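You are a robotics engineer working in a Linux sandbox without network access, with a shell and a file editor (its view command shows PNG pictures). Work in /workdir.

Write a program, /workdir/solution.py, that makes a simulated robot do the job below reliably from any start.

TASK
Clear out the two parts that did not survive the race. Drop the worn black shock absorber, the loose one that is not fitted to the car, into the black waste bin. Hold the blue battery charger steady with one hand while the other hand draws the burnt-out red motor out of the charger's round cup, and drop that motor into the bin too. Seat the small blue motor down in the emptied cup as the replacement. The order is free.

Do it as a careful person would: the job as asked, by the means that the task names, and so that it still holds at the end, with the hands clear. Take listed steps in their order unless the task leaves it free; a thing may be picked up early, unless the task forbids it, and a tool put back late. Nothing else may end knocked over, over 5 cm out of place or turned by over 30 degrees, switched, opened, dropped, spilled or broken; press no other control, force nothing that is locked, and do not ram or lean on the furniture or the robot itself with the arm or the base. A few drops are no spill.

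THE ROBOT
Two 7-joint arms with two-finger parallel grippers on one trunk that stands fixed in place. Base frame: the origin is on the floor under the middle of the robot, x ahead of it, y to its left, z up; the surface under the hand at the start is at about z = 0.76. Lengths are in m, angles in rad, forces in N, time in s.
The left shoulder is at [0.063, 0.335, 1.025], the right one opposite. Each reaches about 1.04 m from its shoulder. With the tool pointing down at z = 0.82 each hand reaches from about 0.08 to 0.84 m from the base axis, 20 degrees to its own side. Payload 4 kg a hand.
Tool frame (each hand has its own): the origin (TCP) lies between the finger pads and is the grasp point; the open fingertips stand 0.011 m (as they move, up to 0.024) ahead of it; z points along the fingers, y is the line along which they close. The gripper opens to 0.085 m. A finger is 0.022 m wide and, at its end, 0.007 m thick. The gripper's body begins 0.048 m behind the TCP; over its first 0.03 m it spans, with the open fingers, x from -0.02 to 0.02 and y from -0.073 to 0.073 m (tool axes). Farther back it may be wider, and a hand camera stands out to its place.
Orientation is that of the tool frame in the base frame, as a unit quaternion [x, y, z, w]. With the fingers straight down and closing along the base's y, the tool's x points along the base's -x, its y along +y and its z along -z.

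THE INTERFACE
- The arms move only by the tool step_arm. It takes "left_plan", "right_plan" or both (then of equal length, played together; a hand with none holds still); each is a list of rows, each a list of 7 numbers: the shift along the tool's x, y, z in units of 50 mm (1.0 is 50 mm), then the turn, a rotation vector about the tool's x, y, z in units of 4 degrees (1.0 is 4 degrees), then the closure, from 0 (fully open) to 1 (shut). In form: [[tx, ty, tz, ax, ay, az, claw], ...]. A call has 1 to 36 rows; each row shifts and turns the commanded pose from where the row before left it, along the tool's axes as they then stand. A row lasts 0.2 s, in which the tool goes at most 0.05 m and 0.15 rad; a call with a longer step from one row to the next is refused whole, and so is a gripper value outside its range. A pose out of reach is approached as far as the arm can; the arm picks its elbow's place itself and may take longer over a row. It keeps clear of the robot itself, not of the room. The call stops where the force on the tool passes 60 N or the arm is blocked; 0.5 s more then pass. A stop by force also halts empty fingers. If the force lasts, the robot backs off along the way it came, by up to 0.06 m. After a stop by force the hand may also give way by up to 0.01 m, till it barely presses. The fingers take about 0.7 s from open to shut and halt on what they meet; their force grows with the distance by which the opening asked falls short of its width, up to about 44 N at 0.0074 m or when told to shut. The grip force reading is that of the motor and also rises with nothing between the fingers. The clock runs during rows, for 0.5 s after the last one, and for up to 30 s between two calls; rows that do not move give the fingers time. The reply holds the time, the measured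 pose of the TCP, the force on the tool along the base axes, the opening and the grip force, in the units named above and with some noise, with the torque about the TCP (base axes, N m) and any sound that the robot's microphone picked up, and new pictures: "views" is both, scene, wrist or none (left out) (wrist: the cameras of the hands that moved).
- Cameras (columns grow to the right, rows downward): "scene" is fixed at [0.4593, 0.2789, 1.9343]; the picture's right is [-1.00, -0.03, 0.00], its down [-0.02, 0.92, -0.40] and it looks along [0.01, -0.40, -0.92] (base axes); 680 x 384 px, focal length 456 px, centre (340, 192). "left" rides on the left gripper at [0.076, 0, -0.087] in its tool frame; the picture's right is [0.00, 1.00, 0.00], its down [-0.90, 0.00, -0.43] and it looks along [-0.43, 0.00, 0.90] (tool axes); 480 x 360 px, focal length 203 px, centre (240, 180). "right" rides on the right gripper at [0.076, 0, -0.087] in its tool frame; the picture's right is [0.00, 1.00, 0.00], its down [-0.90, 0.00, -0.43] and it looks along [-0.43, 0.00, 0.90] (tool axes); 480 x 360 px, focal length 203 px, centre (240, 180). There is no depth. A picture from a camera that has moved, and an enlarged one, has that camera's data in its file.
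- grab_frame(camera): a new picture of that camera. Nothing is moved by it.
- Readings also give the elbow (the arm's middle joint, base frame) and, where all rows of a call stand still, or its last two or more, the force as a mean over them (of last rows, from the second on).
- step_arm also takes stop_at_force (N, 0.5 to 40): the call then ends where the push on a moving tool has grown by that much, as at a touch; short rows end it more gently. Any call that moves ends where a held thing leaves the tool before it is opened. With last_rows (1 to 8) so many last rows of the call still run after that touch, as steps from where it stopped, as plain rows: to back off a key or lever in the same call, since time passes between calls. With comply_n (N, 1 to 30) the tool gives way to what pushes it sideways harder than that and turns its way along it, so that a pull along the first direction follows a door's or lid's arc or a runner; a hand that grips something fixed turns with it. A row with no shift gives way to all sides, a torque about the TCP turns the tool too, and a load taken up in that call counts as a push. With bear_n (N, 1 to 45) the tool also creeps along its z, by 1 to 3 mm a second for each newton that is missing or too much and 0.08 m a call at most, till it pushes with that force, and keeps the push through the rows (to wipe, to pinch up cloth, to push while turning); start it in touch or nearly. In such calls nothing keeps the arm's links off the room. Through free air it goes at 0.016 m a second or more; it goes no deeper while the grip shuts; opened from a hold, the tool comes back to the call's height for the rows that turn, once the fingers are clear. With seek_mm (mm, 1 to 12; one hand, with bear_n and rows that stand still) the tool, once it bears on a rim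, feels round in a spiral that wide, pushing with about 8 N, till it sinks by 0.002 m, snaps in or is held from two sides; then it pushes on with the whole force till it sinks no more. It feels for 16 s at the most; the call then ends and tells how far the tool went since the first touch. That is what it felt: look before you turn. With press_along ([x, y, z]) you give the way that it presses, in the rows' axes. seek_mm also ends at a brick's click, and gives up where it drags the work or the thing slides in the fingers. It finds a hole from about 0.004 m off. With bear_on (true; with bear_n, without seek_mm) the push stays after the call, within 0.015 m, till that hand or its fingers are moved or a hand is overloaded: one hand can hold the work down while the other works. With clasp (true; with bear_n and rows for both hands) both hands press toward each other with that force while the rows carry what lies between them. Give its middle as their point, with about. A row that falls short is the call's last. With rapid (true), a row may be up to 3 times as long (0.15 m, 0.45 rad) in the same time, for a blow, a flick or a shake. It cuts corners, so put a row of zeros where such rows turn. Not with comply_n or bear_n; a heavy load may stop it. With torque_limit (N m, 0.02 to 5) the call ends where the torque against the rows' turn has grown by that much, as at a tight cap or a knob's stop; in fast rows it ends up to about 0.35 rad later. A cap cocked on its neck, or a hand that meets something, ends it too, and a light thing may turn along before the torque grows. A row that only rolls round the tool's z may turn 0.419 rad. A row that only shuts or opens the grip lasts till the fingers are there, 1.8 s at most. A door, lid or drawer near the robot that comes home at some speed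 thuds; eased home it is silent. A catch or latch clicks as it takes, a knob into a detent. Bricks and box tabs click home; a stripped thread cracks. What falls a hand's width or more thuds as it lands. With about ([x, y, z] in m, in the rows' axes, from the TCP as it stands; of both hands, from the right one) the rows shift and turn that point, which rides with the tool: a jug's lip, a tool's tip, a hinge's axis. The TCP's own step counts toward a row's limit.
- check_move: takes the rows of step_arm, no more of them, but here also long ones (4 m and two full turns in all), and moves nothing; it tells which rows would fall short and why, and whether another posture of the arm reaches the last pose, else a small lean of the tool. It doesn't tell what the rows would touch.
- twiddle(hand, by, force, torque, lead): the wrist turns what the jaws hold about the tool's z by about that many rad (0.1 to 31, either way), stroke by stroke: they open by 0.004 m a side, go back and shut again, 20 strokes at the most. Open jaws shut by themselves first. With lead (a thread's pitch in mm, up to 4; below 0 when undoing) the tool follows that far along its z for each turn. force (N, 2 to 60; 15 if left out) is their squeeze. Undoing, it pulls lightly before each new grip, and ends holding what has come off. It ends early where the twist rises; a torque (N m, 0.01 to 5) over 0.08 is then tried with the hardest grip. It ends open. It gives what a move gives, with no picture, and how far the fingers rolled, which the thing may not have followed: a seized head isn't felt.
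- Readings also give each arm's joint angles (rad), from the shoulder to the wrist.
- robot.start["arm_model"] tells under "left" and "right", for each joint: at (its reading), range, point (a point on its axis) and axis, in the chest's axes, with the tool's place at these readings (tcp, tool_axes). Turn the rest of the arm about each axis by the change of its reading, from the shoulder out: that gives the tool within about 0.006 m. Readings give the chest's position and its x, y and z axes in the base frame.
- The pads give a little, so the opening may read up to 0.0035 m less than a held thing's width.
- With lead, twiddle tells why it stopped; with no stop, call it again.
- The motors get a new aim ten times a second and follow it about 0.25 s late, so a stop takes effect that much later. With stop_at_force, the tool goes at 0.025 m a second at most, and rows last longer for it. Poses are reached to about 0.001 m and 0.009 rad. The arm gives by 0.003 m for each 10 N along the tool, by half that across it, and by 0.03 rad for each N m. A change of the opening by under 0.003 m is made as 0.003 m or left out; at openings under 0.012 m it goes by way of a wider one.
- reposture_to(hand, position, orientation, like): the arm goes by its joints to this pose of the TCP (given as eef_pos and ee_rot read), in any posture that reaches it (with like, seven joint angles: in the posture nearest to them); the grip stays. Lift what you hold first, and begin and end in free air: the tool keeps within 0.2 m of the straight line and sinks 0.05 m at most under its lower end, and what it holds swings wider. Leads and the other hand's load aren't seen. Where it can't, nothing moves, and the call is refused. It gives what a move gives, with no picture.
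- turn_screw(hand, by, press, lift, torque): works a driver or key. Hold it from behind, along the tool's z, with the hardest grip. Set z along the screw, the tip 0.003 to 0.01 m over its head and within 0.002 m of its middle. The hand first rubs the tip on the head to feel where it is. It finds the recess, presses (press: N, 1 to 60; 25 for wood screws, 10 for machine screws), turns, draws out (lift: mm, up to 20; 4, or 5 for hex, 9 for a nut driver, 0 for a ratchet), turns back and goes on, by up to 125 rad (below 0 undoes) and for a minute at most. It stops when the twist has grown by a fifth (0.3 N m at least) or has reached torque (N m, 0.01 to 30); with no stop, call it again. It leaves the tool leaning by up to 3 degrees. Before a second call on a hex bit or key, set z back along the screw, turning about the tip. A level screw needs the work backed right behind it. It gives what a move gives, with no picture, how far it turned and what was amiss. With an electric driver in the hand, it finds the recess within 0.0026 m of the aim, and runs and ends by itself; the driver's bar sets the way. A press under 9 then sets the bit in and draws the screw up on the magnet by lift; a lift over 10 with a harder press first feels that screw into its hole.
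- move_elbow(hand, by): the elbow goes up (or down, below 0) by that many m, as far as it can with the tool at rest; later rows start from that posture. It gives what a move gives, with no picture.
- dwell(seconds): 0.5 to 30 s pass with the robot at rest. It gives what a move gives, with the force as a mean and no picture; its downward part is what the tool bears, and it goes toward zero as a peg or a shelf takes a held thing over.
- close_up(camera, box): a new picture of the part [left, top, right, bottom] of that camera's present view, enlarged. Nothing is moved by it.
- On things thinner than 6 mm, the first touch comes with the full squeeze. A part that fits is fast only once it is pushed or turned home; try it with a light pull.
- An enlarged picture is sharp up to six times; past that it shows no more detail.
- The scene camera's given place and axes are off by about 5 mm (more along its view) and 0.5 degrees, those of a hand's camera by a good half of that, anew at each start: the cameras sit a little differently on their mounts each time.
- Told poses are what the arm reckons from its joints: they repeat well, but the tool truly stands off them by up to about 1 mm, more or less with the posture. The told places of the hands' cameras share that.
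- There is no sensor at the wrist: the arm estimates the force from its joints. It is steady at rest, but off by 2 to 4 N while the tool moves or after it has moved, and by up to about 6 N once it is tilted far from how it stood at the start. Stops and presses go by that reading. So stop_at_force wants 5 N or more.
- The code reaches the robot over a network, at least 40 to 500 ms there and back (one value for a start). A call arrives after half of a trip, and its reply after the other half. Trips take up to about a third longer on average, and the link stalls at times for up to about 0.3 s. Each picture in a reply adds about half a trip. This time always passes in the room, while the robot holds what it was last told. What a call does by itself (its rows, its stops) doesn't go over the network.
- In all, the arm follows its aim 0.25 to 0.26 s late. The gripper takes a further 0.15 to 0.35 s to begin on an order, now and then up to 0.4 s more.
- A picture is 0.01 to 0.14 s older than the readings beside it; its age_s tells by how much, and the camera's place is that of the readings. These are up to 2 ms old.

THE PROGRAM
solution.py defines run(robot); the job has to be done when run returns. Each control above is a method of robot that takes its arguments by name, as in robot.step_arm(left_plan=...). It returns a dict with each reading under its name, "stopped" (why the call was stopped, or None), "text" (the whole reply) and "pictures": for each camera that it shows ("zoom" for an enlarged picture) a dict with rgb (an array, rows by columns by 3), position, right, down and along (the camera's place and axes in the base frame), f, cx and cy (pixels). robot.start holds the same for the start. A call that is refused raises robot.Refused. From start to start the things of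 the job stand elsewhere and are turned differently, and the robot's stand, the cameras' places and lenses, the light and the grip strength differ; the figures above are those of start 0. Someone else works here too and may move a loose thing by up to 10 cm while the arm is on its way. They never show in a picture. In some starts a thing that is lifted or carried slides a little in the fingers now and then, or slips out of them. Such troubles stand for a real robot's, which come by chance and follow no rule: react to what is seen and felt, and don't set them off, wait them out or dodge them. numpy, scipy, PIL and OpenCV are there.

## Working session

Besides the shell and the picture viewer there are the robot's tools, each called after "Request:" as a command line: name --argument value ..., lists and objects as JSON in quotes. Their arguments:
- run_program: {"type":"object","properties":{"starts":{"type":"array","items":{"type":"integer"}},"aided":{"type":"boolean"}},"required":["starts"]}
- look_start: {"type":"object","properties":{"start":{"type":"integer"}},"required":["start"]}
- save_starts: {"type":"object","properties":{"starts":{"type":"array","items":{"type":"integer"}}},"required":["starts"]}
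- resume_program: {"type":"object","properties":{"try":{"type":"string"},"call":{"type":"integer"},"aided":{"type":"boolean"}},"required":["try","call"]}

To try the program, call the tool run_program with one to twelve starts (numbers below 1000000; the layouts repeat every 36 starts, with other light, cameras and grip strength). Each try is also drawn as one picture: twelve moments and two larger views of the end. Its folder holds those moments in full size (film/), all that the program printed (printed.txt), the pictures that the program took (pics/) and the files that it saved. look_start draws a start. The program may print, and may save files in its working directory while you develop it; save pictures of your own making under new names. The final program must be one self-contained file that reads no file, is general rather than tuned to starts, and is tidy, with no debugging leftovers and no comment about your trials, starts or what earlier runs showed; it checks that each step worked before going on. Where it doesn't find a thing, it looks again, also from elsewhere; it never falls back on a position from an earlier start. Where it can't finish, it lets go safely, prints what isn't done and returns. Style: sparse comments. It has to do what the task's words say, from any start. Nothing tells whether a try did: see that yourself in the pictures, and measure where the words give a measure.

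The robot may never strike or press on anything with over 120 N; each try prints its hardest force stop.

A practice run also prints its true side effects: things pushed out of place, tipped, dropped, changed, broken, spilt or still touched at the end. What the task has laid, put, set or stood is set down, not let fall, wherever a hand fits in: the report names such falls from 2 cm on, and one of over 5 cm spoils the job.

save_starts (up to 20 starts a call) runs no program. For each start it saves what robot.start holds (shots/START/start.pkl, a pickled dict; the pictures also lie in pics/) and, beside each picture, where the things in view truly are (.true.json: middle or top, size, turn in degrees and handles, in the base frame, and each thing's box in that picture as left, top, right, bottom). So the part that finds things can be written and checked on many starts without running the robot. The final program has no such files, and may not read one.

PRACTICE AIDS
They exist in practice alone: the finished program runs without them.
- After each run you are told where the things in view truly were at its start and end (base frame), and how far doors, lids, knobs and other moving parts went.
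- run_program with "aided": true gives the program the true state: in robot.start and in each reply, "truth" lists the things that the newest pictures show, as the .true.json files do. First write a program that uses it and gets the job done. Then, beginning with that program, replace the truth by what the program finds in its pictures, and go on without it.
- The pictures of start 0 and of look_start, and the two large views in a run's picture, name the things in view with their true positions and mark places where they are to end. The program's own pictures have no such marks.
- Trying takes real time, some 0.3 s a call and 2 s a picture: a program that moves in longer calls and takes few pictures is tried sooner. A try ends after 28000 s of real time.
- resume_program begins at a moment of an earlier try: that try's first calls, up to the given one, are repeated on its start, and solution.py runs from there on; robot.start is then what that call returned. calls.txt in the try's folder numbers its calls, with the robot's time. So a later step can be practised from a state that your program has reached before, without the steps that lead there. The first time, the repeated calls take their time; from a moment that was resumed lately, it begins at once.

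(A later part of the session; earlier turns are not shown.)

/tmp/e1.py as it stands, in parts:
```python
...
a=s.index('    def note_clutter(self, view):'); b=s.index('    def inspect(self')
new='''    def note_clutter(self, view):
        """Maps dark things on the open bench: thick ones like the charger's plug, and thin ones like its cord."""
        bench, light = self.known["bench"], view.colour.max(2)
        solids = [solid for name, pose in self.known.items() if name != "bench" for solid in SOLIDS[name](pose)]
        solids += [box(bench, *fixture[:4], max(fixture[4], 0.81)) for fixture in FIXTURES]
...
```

View /workdir/runs/066_start910131/film.png

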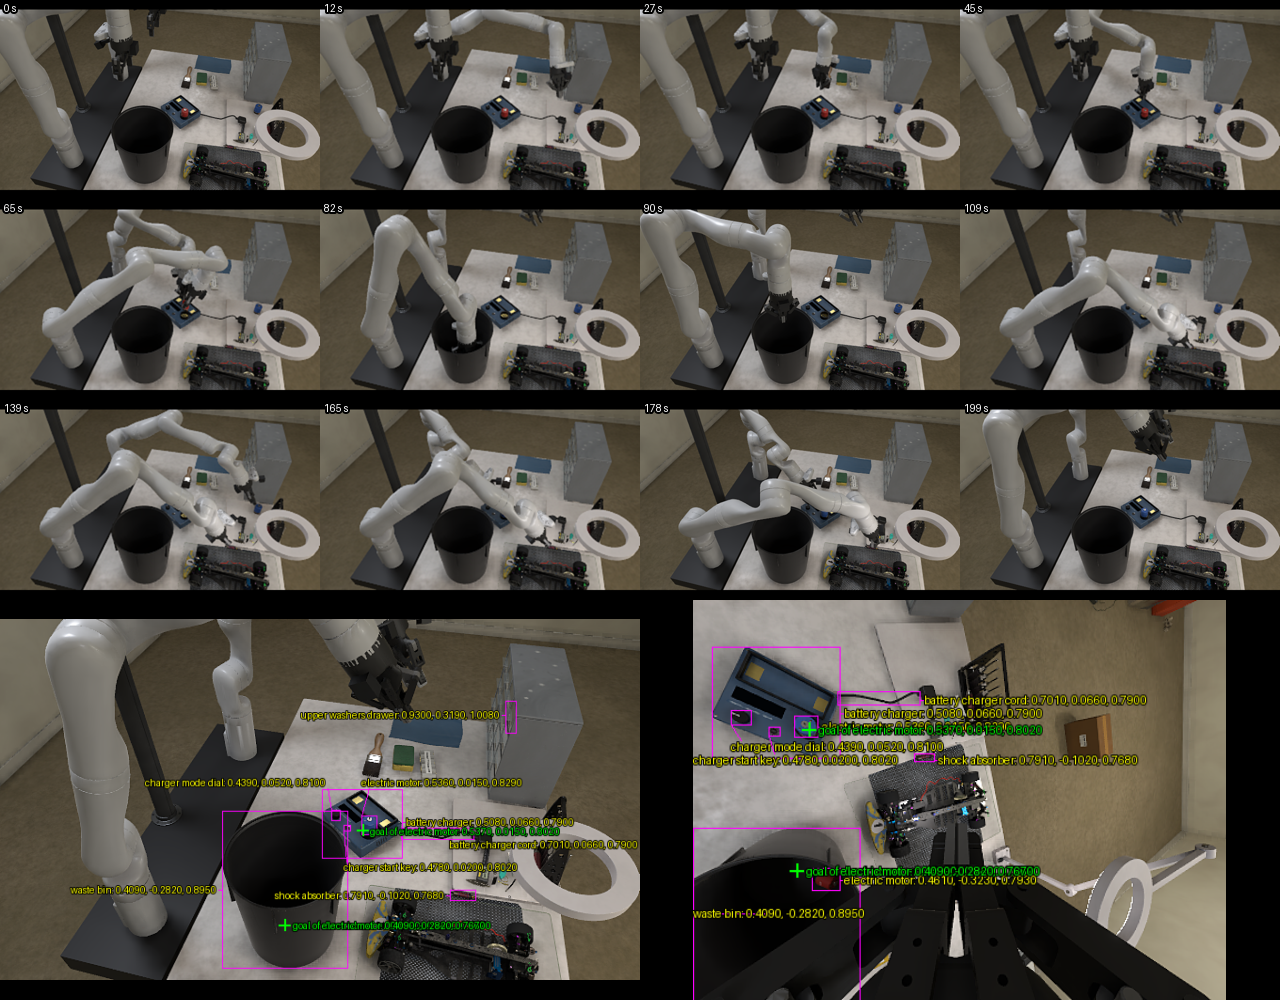

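View /workdir/runs/066_start910103/film.png

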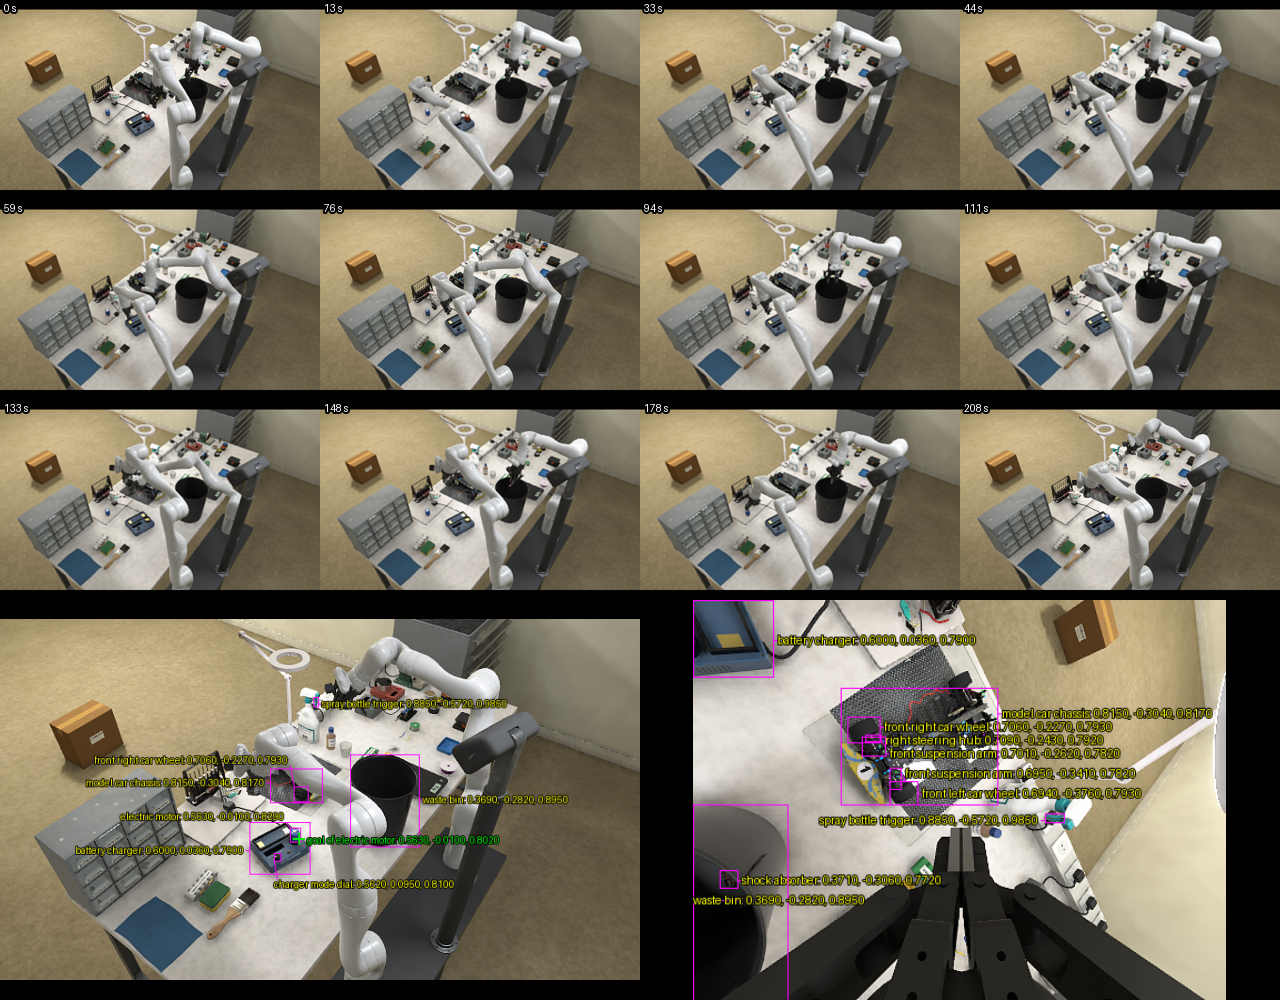

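```bash
cd /workdir; sed -n 1560,1906p solution.py
```

```text
        spot, yaw, rest = grid(np.array(best, int), np.radians(np.arange(0, 360, 15)), np.arange(len(rests)))
        rotation, height, bonus = (np.array(part)[rest] for part in zip(*rests))
        rotation = turn(UP, yaw) @ rotation
        way = self.hover(np.c_[spots[spot, :2], levels[spot, 0] + height], rotation, worth[spot] + bonus - rotation[:, 0, 2])
        pilot.shift(self.hand, -UP * (LIFT + 0.006), 0.015, stop_at_force=6)
        self.check_hold()
        self.release(way)


class Job(Handler):
    """The task's three steps."""

    def drop_poses(self):
        """Tool poses over the bin, and the merit of each: the steeper the hand, the deeper it gets in."""
        tilts = np.radians([0, 15, 30, 45, 50, 55, 60, 65, 75, 90])
        azimuth, tilt, roll, inward = grid(np.radians(np.arange(-180, 180, 15)), tilts, [0, np.pi], [0, 0.025, 0.05])
        position = np.r_[self.sight.known["bin"][0][:2], BIN_TOP + 0.07] - heading(azimuth) * inward[:, None]
        merit = -25 * inward - 3 * np.maximum(tilt - 0.15, 0) - 6 * np.maximum(tilt - 0.9, 0)
        return position, leaning(azimuth, tilt, roll), merit

    def bin_merit(self, hand):
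        """How well this hand gets over the bin; minus infinity if it does not."""
        position, rotation, merit = self.drop_poses()
        q, index = self.pilot.arms[hand].postures(position, rotation, (0.0,))
        if not len(q):
            return -np.inf
        good = (self.pilot.arms[hand].slack(q) > 0.15) & (self.pilot.clearance(hand, q, self.sight.solids(), both=False) > 0.005)
        return 0.5 * merit[index[good]].max(initial=-np.inf)

    def lower_into_bin(self, lowest):
        """Goes as deep into the bin as the hand has room, for a short fall; it first turns upright where that helps."""
        pilot, hand, pose = self.pilot, self.hand, self.sight.known["bin"]
        (p, r), arm = pilot.aim[hand], pilot.arms[hand]
        solids = self.sight.solids(("bin",)) + bin_wall_solids(pose)
        dx, dy, z = grid(np.arange(-0.04, 0.041, 0.01), np.arange(-0.04, 0.041, 0.01), np.arange(lowest, p[2], 0.02))
        goals, shares = np.c_[pose[0][0] + dx, pose[0][1] + dy, z], np.arange(1, 11) / 10
        start, found = np.tile(pilot.joints(hand), (len(z), 1)), []
        lean = Rotation.align_vectors([-UP], [r[:, 2]])[0].as_rotvec()
        for share in (0, 0.5, 1) if np.linalg.norm(lean) > 0.3 else (0,):
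            turned = turn(lean, share) @ r
            legs = between(p + 0 * goals, r, p, turned, shares[1::2]), between(p, turned, goals, turned, shares)
            trail, good = arm.follow(start, *(np.concatenate(part, 1) for part in zip(*legs)))
            room = np.minimum(pilot.clearance(hand, trail, solids, both=True).min(1),
                              pilot.clearance(hand, trail, solids, hand_balls(self.opening())).min(1))
            good &= (room > 0) & (arm.slack(trail).min(1) > 0.05)
            merit = 5 * np.minimum(room, 0.012) - z - 1.2 * np.hypot(dx, dy) - 0.03 * share
            found += [(merit[k], goals[k], turned) for k in np.flatnonzero(good)]
        if found:
            _, goal, turned = best_first(found)[0]
            self.check_hold(pilot.glide(hand, [(p, turned), (goal, turned)]))

    def throw_away(self):
        pilot, sight, hand = self.pilot, self.sight, self.hand
        sight.follow_bin("scene")
        for _ in range(4):
            self.carry(*self.drop_poses())
            sure = sight.follow_bin(hand)
            if not sure:
                sight.follow_bin("scene")
            if sight.in_bin(pilot.pose(hand)[0], 0.055):
                break
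        else:
            raise Trouble("the hand does not get over the bin")
        above = pilot.aim[hand][0]
        try:
            self.lower_into_bin(BIN_TOP - 0.01 if not sure else 0.95 if self.held == "shock" else 0.85)
            pilot.grip(hand, self.opening())
            self.let_go()
            pilot.stay(hand, 2)
        finally:
            pilot.glide(hand, [(above, pilot.aim[hand][1])])
        sight.follow_bin(hand)  # the fall may have shifted it
        if pilot.grip(hand, 0) > 0.003:
            raise Trouble("something is still between the fingers")

    def grip_reaches(self, name, hand, styles=None, most=40):
        """Ways to grip a loose thing; styles, if given, holds the merit of each usable style of grip on a motor."""
        sight, pose = self.sight, self.sight.known[name]
        others = sight.solids((name,))
        if name == "shock":
            grips = [(*shock_grips(pose, (-0.008, -0.004, 0.002), others), (0.036, 0.046, 0.056), 2 * SHOCK_RADIUS),
                     (*shock_grips(pose, (-0.012, -0.002, 0.008), others), (0.03,), 2 * SHOCK_RADIUS)]
        else:
            position, rotation, style, merit = motor_grips(pose)
            merit = merit - 1.2 * np.abs(np.arccos(np.clip(-rotation[:, 2, 2], -1, 1)) - 0.35) - 0.3 * camera_under(rotation)
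            if styles is not None:
                merit = merit + [styles.get(s, -np.inf) for s in style]
            grips = [(position, rotation, merit - loss, (width,), 2 * MOTOR_RADIUS) for width, loss in ((0.06, 0), (0.048, 0.6))]
        if styles is None and abs(pose[1][2, 2]) < 0.2:
            grips.append((*end_grips(name, pose, others), (OPEN,), 0.06))
        found = []
        for position, rotation, merit, widths, shut in grips:
            for width in widths:
                free = np.isfinite(merit) & (closing_room(position, rotation, width, shut, others) > 0)
                found += self.reaches(hand, position[free], rotation[free], width, merit[free], sight.solids(), most=most)
            if any(reach.merit > -3 for reach in found):
                break
        return found

    def waste_reaches(self, name, hands, most=20):
        found = []
        for hand in hands:
            merit = self.bin_merit(hand)
            for reach in self.grip_reaches(name, hand, most=most) if np.isfinite(merit) else []:
                reach.merit += merit
                found.append(reach)
        return found

    def push_reaches(self, hands):
        """Ways for shut fingers to get behind the shock absorber where it lies along the pit board's edge."""
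        sight = self.sight
        if not sight.board_edge():
            return []
        out, push = sight.board_edge()
        along = unit(push)
        if distance_to(sight.cord, sight.known["shock"][0] + np.outer(np.linspace(0.3, 1.1, 15), push)).min() < 0.02:
            return []
        tilt, cant, aside = grid(np.radians(np.arange(0, 46, 5)), [0, 0.12, 0.24], [0.004, 0.006])
        rotation = turn(np.cross(UP, out), cant) @ leaning(np.arctan2(along[1], along[0]) + 0 * tilt, -tilt)
        position = sight.known["shock"][0] + out * aside[:, None] - along * 0.05 - rotation[:, :, 2] * tip_reach(0)
        position[:, 2] = PLATE_Z + 0.001 + tip_drop(rotation, 0.004)
        solids = [solid for solid in sight.solids() if solid[7] != BOARD_Z]
        return [reach for hand in hands for reach in
                self.reaches(hand, position, rotation, 0.0, -tilt - 2 * cant - 100 * aside, solids, along * PUSH)]

    def push_out(self):
        """Slides the shock absorber along the pit board's edge, stroke by stroke, till it lies free."""
        pilot, sight = self.pilot, self.sight
        for _ in range(5):
            if not sight.board_edge():
                return
            reach = self.close_in("shock", self.push_reaches)
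            hand, push = reach.hand, sight.board_edge()[1]
            pilot.glide(hand, [(reach.position, reach.rotation)], 0.02, stop_at_force=9)
            if np.linalg.norm(pilot.pose(hand)[0] - reach.position) < 0.004:
                pilot.shift(hand, unit(push) * min(np.linalg.norm(push) + 0.009, PUSH), 0.01, stop_at_force=15)
            else:
                self.failed.append(reach)
            self.back_out(reach)
            sight.inspect("shock", hand)

    def pick_up(self, name, plan):
        """Takes a loose thing by one of the planned grips; if there is none, it is first moved to a better place."""
        def any_grip(hands):
            return [reach for hand in hands for reach in self.grip_reaches(name, hand)]

        try:
            reach = self.close_in(name, plan)
        except NoWay:
            if name == "shock" and self.sight.board_edge() and not any_grip(HANDS):
                self.push_out()
            else:
                self.take(name, self.close_in(name, any_grip))
                self.put_down()
            reach = self.close_in(name, plan)
        self.take(name, reach)

    def hold_reaches(self, hand):
        """Pinches on the walls of the charger's battery tray, with the fingertips just over its deck."""
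        charger = self.sight.known["charger"]
        spots = [(-0.0735, 0.038, np.pi / 2), (0.0735, 0.04, np.pi / 2)]
        spots += [(x, y, 0.0) for x in (-0.052, -0.025, 0.0, 0.03) for y in (0.0665, 0.0095)]
        spot, tilt, roll = grid(np.arange(len(spots)), np.radians(np.arange(-65, 66, 5)), [0, np.pi])
        spots = np.array(spots)[spot]
        rotation = leaning(yaw_of(charger) + spots[:, 2], tilt, roll)
        position = np.c_[placed(charger, spots[:, :2]), DECK_Z + 0.002 + tip_drop(rotation, 0)]
        position[:, :2] -= rotation[:, :2, 2] * (tip_reach(0) - 0.004)
        merit = -np.abs(tilt) - 0.3 * camera_under(rotation) + 6 * np.linalg.norm(spots[:, :2] - CUP, axis=1)
        return self.reaches(hand, position, rotation, 0.022, merit, self.sight.solids(), 0 * UP, 60)

    def paired_holds(self, hands):
        """Holds on the charger that leave the other hand room to draw the red motor."""
        self.sight.need("red")
        pilot, found = self.pilot, []
        for hand in hands:
            draws = self.grip_reaches("red", other(hand), most=150)
            if not draws:
                continue
            merits = np.array([draw.merit for draw in draws]) + max(self.bin_merit(other(hand)), -5)
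            trails = np.vstack([draw.trail[[0, 5, -1]] for draw in draws])
            centres, radii, _ = pilot.arms[other(hand)].body(trails, hand_balls(0.06))
            for hold in self.hold_reaches(hand):
                body, body_radii, _ = pilot.arms[hand].body(hold.trail[-1], hand_balls(0.003))
                gap = gap_between(centres, radii, body[0], body_radii).reshape(-1, 3).min(1)
                if gap.max() > 0.022:
                    hold.merit += (merits + 40 * np.minimum(gap, 0.06))[gap > 0.022].max()
                    found.append(hold)
        return found

    def draw_red(self):
        pilot = self.pilot
        hold = self.close_in("charger", self.paired_holds)
        self.pinch("charger", hold, 0.001, 0.008)
        try:
            pilot.bear(hold.hand, 14, bear_on=True)
            pilot.busy = hold.hand
            self.take("red", self.close_in("red", lambda _: self.grip_reaches("red", other(hold.hand))))
        except NoWay:
            self.failed.append(hold)
            raise
        finally:
            pilot.busy = None
            self.back_out(hold, 0.008)

    def discard(self, name):
        sight = self.sight
        last = sight.lost.get(name)
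        if last is not None and sight.in_bin(last, 0.035) and last[2] > 0.84:
            del sight.lost[name]
            return
        sight.need(name)
        if sight.in_bin(sight.known[name][0], 0.02):
            del sight.known[name]
            return
        if name == "red" and np.linalg.norm(sight.known[name][0] - sight.cup()) < 0.025:
            self.draw_red()
        else:
            self.pick_up(name, lambda hands: self.waste_reaches(name, hands))
        self.throw_away()

    def blue_reaches(self, hands):
        """Grips on the blue motor with which the hand also gets down to the cup."""
        position, rotation, style, merit = motor_grips(upright(*self.sight.cup()))
        merit -= 3 * np.maximum(np.arccos(np.clip(-rotation[:, 2, 2], -1, 1)) - 0.6, 0)
        found = []
        for hand in hands:
            seats = self.reaches(hand, position, rotation, 0.052, merit, self.sight.solids(("blue",)), most=2000)
            styles = {style[seat.index]: 0.5 * seat.merit for seat in reversed(seats)}
            found += self.grip_reaches("blue", hand, styles)
        return found

    def lower_into_cup(self):
        """Lines the held motor up with the cup by sight and lowers it by feel. True if it got to the cup's floor."""
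        pilot, sight, hand = self.pilot, self.sight, self.hand

        def over_cup(gap):
            r = pilot.aim[hand][1]
            r = pointing(r @ self.grasp[1][:, 2]).T @ r
            return sight.cup() + UP * gap - r @ self.grasp[0], r

        def height():
            p, r = pilot.pose(hand)
            return (p + r @ self.grasp[0])[2] - CUP_FLOOR_Z

        view = sight.look(hand)
        self.set_grasp(sight.in_hand(hand, "blue", self.grasp, view))
        if view.likeness("charger", sight.known["charger"])[1] < 0.25 or not sight.detect("charger", hand, view):
            sight.follow_charger()
        if np.linalg.norm(over_cup(LIFT)[0] - pilot.aim[hand][0]) > 0.025:
            return False
        self.check_hold(pilot.glide(hand, [over_cup(0.045)], 0.015))
        pilot.shift(hand, -UP * 0.055, 0.01, stop_at_force=8)
        if height() > 0.003:
            pilot.bear(hand, 10)
        if height() > 0.007:
            pilot.bear(hand, 10, seek_mm=7)
        self.check_hold()
        if height() < 0.007:
            return True
        self.check_hold(pilot.glide(hand, [(pilot.aim[hand][0] + UP * 0.02, pilot.aim[hand][1]), over_cup(LIFT)], 0.015))
        return False

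    def seat_blue(self):
        sight = self.sight
        sight.need("blue")
        if not sight.in_cup("blue"):
            if sight.known["blue"][1][2, 2] < 0.9:
                sight.search("charger")  # a sideways grip hides the cup from the hand's camera later on
            self.pick_up("blue", self.blue_reaches)
            yaws = np.radians(np.arange(0, 360, 5))
            for _ in range(4):
                way = self.hover(np.tile(sight.cup(), (len(yaws), 1)), turn(UP, yaws), 0 * yaws)
                if self.lower_into_cup():
                    break
                self.failed.append(way)
            else:
                raise Trouble("the blue motor does not go into the cup")
            self.release(way)
            view = sight.look(way.hand)
            sight.detect("charger", way.hand, view)
            if not (sight.detect("blue", way.hand, view) and sight.in_cup("blue")):
                sight.search("blue")
        if not sight.in_cup("blue"):
            raise Trouble("the blue motor is not down in the cup")

    def cup_is_free(self):
        sight = self.sight
        place = sight.known["red"][0] if "red" in sight.known else sight.lost.get("red")
        return place is None or np.linalg.norm((place - sight.cup())[:2]) > 0.06

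    def free_hands(self):
        """Sets down what is still held; failing that, lowers it till it touches something."""
        try:
            if self.held:
                self.put_down()
        except Trouble:
            if self.held:
                hand, name = self.hand, self.held
                self.pilot.shift(hand, -UP * 0.35, 0.02, stop_at_force=6)
                self.pilot.grip(hand, 0.06)
                self.let_go()
                self.sight.lost[name] = self.pilot.pose(hand)[0] * [1, 1, 0]
                self.pilot.shift(hand, UP * 0.1)

    def work(self, undone):
        """Does the steps in undone, which maps each to the reason why it is not done yet."""
        sight = self.sight
        sight.orient()
        sight.need("charger")
        with contextlib.suppress(Missing):
            sight.need("blue")  # so that the arms keep clear of it
        sight.note("red", upright(*sight.cup()))
        queue, setbacks = list(undone), dict.fromkeys(undone, 0.0)
        while queue:
            name = queue.pop(0)
            try:
                if name != "blue":
                    self.discard(name)
                elif self.cup_is_free():
                    self.seat_blue()
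                else:
                    raise Trouble("the cup is not empty")
                del undone[name]
            except Exception as trouble:
                undone[name] = str(trouble)
                self.free_hands()
                if isinstance(trouble, NoWay) and not sight.in_cup(name):
                    sight.forget(name)
                setbacks[name] += {Upset: 0.5, Missing: 2}.get(type(trouble), 1)
                if setbacks[name] < 4:
                    queue.insert(0 if isinstance(trouble, Upset) else len(queue), name)


def run(robot):
    job = Job(robot)
    undone = dict.fromkeys(("red", "shock", "blue"), "it was not begun")
    try:
        job.work(undone)
        for hand in HANDS:
            if job.pilot.pose(hand)[0][2] < 1.15:
                job.pilot.park(hand, job.sight.solids())
    except Exception as trouble:
        print(f"Stopped: {trouble}.")
    for name, reason in undone.items():
        print(f"Not done: the {NAMES[name]} is not in the {'cup' if name == 'blue' else 'bin'} ({reason}).")
    if not undone:
        print("Done: the shock absorber and the red motor are in the bin, and the blue motor is in the cup.")
```

```bash
cd /workdir/runs; cat 066_start910131/printed.txt; cut -c1-150 066_start910131/calls.txt | tail -75; ls 066_start910131/pics | grep png | tr '\n' ' '
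```

```text
Not done: the shock absorber is not in the bin (no hand can get at the shock absorber).
40 68.6 s grab_frame
41 73.8 s reposture_to
42 78.0 s step_arm
43 78.2 s grab_frame
44 82.5 s step_arm
45 83.7 s step_arm
46 84.7 s step_arm
47 87.5 s step_arm
48 87.6 s grab_frame
49 89.3 s step_arm
50 90.2 s grab_frame
51 92.8 s reposture_to
52 94.8 s reposture_to
53 94.9 s grab_frame
54 96.0 s close_up
55 98.5 s step_arm
56 101.0 s reposture_to
57 101.8 s step_arm
58 101.9 s grab_frame
59 102.1 s close_up
60 104.4 s reposture_to
61 105.8 s reposture_to
62 106.6 s step_arm
63 106.7 s grab_frame
64 108.8 s step_arm
65 108.9 s grab_frame
66 111.3 s step_arm
67 113.4 s step_arm
68 114.8 s step_arm
69 116.4 s step_arm
70 126.0 s step_arm
71 128.7 s reposture_to
72 131.4 s reposture_to
73 132.2 s step_arm
74 132.3 s grab_frame
75 132.5 s close_up
76 139.3 s reposture_to
77 140.1 s step_arm
78 140.2 s grab_frame
79 142.3 s step_arm
80 142.4 s grab_frame
81 144.7 s step_arm
82 146.5 s step_arm
83 148.3 s step_arm
84 154.7 s step_arm
85 154.8 s grab_frame
86 155.0 s close_up
87 155.6 s close_up
88 156.7 s step_arm
89 159.7 s step_arm
90 161.1 s step_arm
91 162.7 s step_arm
92 162.8 s grab_frame
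93 163.1 s close_up
94 163.3 s close_up
95 165.5 s step_arm
96 165.6 s grab_frame
97 165.8 s close_up
98 169.7 s step_arm
99 173.7 s reposture_to
100 175.8 s reposture_to
101 176.6 s step_arm
102 176.8 s grab_frame
103 177.0 s close_up
104 177.6 s grab_frame
105 179.9 s reposture_to
106 183.9 s reposture_to
107 184.0 s grab_frame
108 184.9 s close_up
109 187.2 s grab_frame
110 188.5 s reposture_to
111 188.6 s grab_frame
112 189.8 s close_up
113 195.7 s reposture_to
114 198.6 s reposture_to
000_left.png 000_right.png 000_scene.png 001_scene.png 002_left.png 003_right.png 008_left.png 009_zoom.png 015_left.png 016_zoom.png 021_left.png 022_zoom.png 025_left.png 027_left.png 036_right.png 037_zoom.png 039_right.png 042_right.png 050_scene.png 054_right.png 061_right.png 063_scene.png 066_right.png 067_zoom.png 073_right.png 074_zoom.png 078_right.png 081_right.png 092_left.png 093_zoom.png 097_left.png 099_left.png 105_left.png 106_zoom.png 107_zoom.png 113_left.png 114_zoom.png 115_zoom.png 118_right.png 119_zoom.png 125_right.png 126_zoom.png 127_scene.png 130_right.png 131_zoom.png 132_scene.png 134_right.png 135_zoom.png 
```

```bash
cd /workdir/runs; python - <<'E'
from PIL import Image
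d='066_start910131/pics/'
names=['066_right','067_zoom','073_right','074_zoom','078_right','081_right','118_right','119_zoom','125_right','126_zoom','131_zoom','135_zoom']
S=Image.new('RGB',(1920,1080))
for i,n in enumerate(names):
    im=Image.open(d+n+'.png').convert('RGB'); im.thumbnail((480,360)); S.paste(im,((i%4)*480,(i//4)*360))
S.save('/workdir/v/a.png')
E
ls 066_start910131; for d in *_start*; do s=${d##*start}; if [ $((s%36)) = 15 ]; then echo $d $(tail -1 $d/printed.txt | cut -c1-60) $(ls $d | tr '\n' ' '); fi; done; cat ../dev/cal.py; grep -n "def board_edge" -A32 ../solution.py
```

```text
calls.txt
film
film.png
pics
printed.txt
solution.py
013_start15 Not done: the shock absorber is not in the bin (the grip mis calls.txt dbg.txt film film.png log.pkl pics printed.txt solution.py
014_start15 ValueError: max() iterable argument is empty calls.txt film film.png pics printed.txt solution.py
015_start15 up [ 0.7783 -0.1088 0.9173] 0.0 [-0.1 1.4 -1. ] [([0.784, calls.txt film film.png pics printed.txt solution.py
016_start15 Done: the shock absorber and the red motor are in the bin, a calls.txt dbg.txt film film.png log.pkl pics printed.txt solution.py
021_start15 Done: the shock absorber and the red motor are in the bin, a calls.txt dbg.txt film film.png log.pkl pics printed.txt solution.py
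024_start15 Done: the shock absorber and the red motor are in the bin, a calls.txt dbg.txt film film.png log.pkl pics printed.txt solution.py
027_start15 Done: the shock absorber and the red motor are in the bin, a calls.txt dbg.txt film film.png log.pkl pics printed.txt solution.py
029_start123 Done: the shock absorber and the red motor are in the bin, a calls.txt dbg.txt film film.png log.pkl pics printed.txt solution.py
034_start159 Done: the shock absorber and the red motor are in the bin, a calls.txt dbg.txt film film.png log.pkl pics printed.txt solution.py
035_start90015 Done: the shock absorber and the red motor are in the bin, a calls.txt film film.png pics printed.txt solution.py
044_start355155 Done: the shock absorber and the red motor are in the bin, a calls.txt film film.png pics printed.txt solution.py
066_start910131 Not done: the shock absorber is not in the bin (no hand can calls.txt film film.png pics printed.txt solution.py
"""Rectified crops of the caliper region over time. usage: cal.py OUT X Y RUN..."""
import sys,cv2,numpy as np,glob,json
out=sys.argv[1]; cx,cy=map(float,sys.argv[2:4]); rows=[]
N=10; S=170
for run in sys.argv[4:]:
    T=[l.split() for l in open(f'{run}/calls.txt')]; T=[float(l[1]) for l in T if l[3] in('grab_frame','close_up')]
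    fs=[f for f in sorted(glob.glob(f'{run}/pics/*.png')) if not f.split('/')[-1].startswith('000')]
    ims=[]
    for f,t in zip(fs,T):
        if 'zoom' in f: continue
        j=json.load(open(f[:-4]+'.json')); im=cv2.imread(f)
        a,b=np.meshgrid(np.linspace(0.1,-0.1,S),np.linspace(0.1,-0.1,S))
        d=np.dstack([cx+b,cy+a,0*a+0.8])-j['position']; z=d@j['along']
        u=j['cx']+j['f']*(d@j['right'])/z; v=j['cy']+j['f']*(d@j['down'])/z
        c=S//2
        if z.min()<0.03 or not(30<u[c,c]<im.shape[1]-30 and 10<v[c,c]<im.shape[0]*(0.95 if 'scene' in f else 0.6)): continue
        if 'scene' not in f and z[c,c]>0.45: continue
        r=cv2.remap(im,u.astype('f4'),v.astype('f4'),cv2.INTER_CUBIC); cv2.putText(r,f'{run[9:]} {t:.0f}s',(2,12),0,0.42,(0,255,255),1); ims.append(r)
    if len(ims)>N: ims=[ims[int(k)] for k in np.linspace(0,len(ims)-1,N)]
    rows.append(np.hstack(ims+[ims[0]*0]*(N-len(ims))))
cv2.imwrite(out,np.vstack(rows))
928:    def board_edge(self):
929-        """If the shock absorber lies too close along the pit board for a finger: the way out from that edge,
930-        and the shift along it that gets it past the board's free corner."""
931-        (middle, rotation), board = self.known["shock"], board_of(self.known["bench"])
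932-        xy = local(board, middle)
933-        off = np.abs(xy) - BOARD[1::2]
934-        k = np.argmax(off)
935-        out, sense = board[1][:, k] * np.sign(xy[k]), -1 if k else 1
936-        if middle[2] > BOARD_Z + 0.003 or off[k] > 0.026 or abs(out @ rotation[:, 2]) > 0.5:
937-            return None
938-        return out, board[1][:, 1 - k] * (sense * (BOARD[1::2][1 - k] + 0.037) - xy[1 - k])
939-
940-    def note(self, name, pose):
941-        riders = [motor for motor in ("red", "blue") if name == "charger" and self.in_cup(motor)]
942-        if name == "charger" and name in self.known and np.linalg.norm(pose[0] - self.known[name][0]) > 0.025:
943-            self.line[:] = self.air[:] = False
944-        self.known[name] = pose
945-        self.lost.pop(name, None)
946-        self.glimpsed.discard(name)
947-        for motor in riders:
948-            self.known[motor] = upright(*self.cup())
949-
950-    def view(self, camera, picture, load=True):
951-        pilot = self.pilot
952-        bodies = [pilot.arms[h].body(pilot.joints(h), pilot.balls(h) if load else hand_balls(pilot.width(h))) for h in HANDS]
953-        if camera in self.mount:
954-            picture = {**picture, "position": picture["position"] + pilot.pose(camera)[1] @ self.mount[camera]}
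955-        view = View(picture, self.white.get(camera), np.vstack([body[0][0] for body in bodies]),
956-                    np.concatenate([body[1] for body in bodies]) * 1.1 + 0.001)
957-        self.white[camera] = view.white
958-        return view
959-
960-    def look(self, camera):
```

View /workdir/v/a.png

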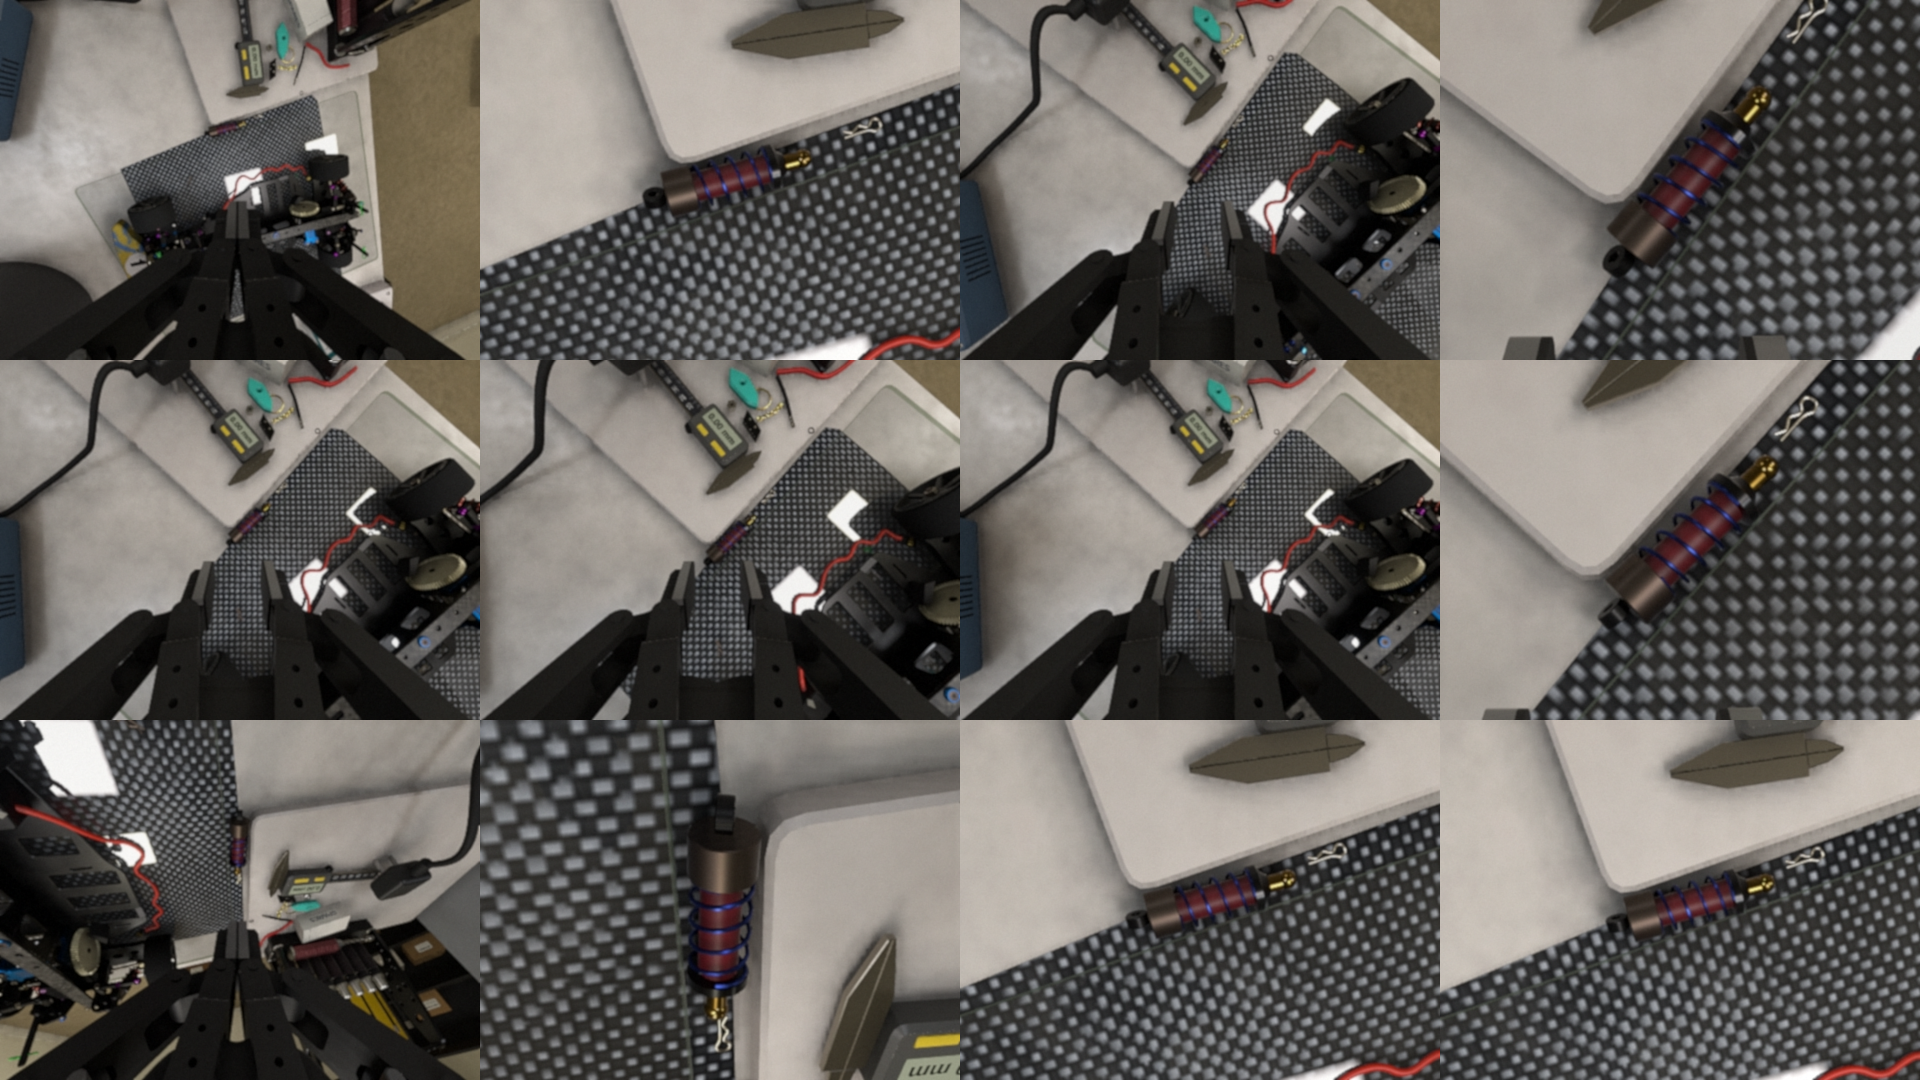

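```bash
cd /workdir; ls -t dev | head -60 | tr '\n' ' '; cat dev/build.sh; grep -n -i "shock\|push" runs/034_start159/dbg.txt | cut -c1-200 | head -50
```

```text
final_066.py clean.py p4_job.py cord5.py cord3.py p2_pilot.py exp_cal.py cal.py cord4.py p3b_sight.py p1_model.py cord2.py harness.py old cord1.py carve.py tops.py final_052.py exp_cord.py exp_dump.py binviews.py final_044.py exp_far.py exp_grip.py watch.py final_036.py spot.py sheet.py q25.py q24.py q23.py q22.py q21.py q20.py q19.py q18.py q17.py q16.py q15.py q12.py q14.py p3_vision.py q13.py q11.py q10.py q9.py rl.py q8.py q7.py q6.py q5.py exp.py brief.sh ed.py q4.py q2.py q3.py q1.py build.sh vt9.py #!/bin/bash
cd /workdir
cat dev/p1_model.py dev/p2_pilot.py dev/p3_vision.py dev/p3b_sight.py dev/p4_job.py > dev/clean.py
if [ "$1" = final ]; then cp dev/clean.py solution.py; else cat dev/clean.py dev/harness.py > solution.py; fi
python -m py_compile solution.py && wc -l dev/clean.py; rm -rf __pycache__
7: = shock pic5 [0.782 -0.105 0.768] ax[1.00 0.00 0.00] err[-1.2 -4.0 -1.0] true yaw3 tilt55
30:discard shock t=75
31: pick_up shock t=75
32:  close_in shock t=75
33:   search shock t=75
34:    forget shock pic15
37:    = shock pic18 [0.784 -0.102 0.768] ax[1.00 -0.02 -0.00] err[0.6 -1.3 -1.0] true yaw3 tilt55
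38:   !! NoWay no hand can get at the shock absorber
39:  push_out  t=80
40:   close_in shock t=80
42:    = shock pic20 [0.785 -0.101 0.768] ax[1.00 -0.01 0.00] err[1.6 -0.1 -1.0] true yaw3 tilt55
44:   = shock pic22 [0.739 -0.092 0.768] ax[0.99 -0.15 -0.00] err[-0.2 0.2 1.0] true yaw-12 tilt108
45:  close_in shock t=99
48:   = shock pic24 [0.739 -0.093 0.768] ax[0.99 -0.16 -0.00] err[-0.1 -0.8 1.0] true yaw-12 tilt108
```

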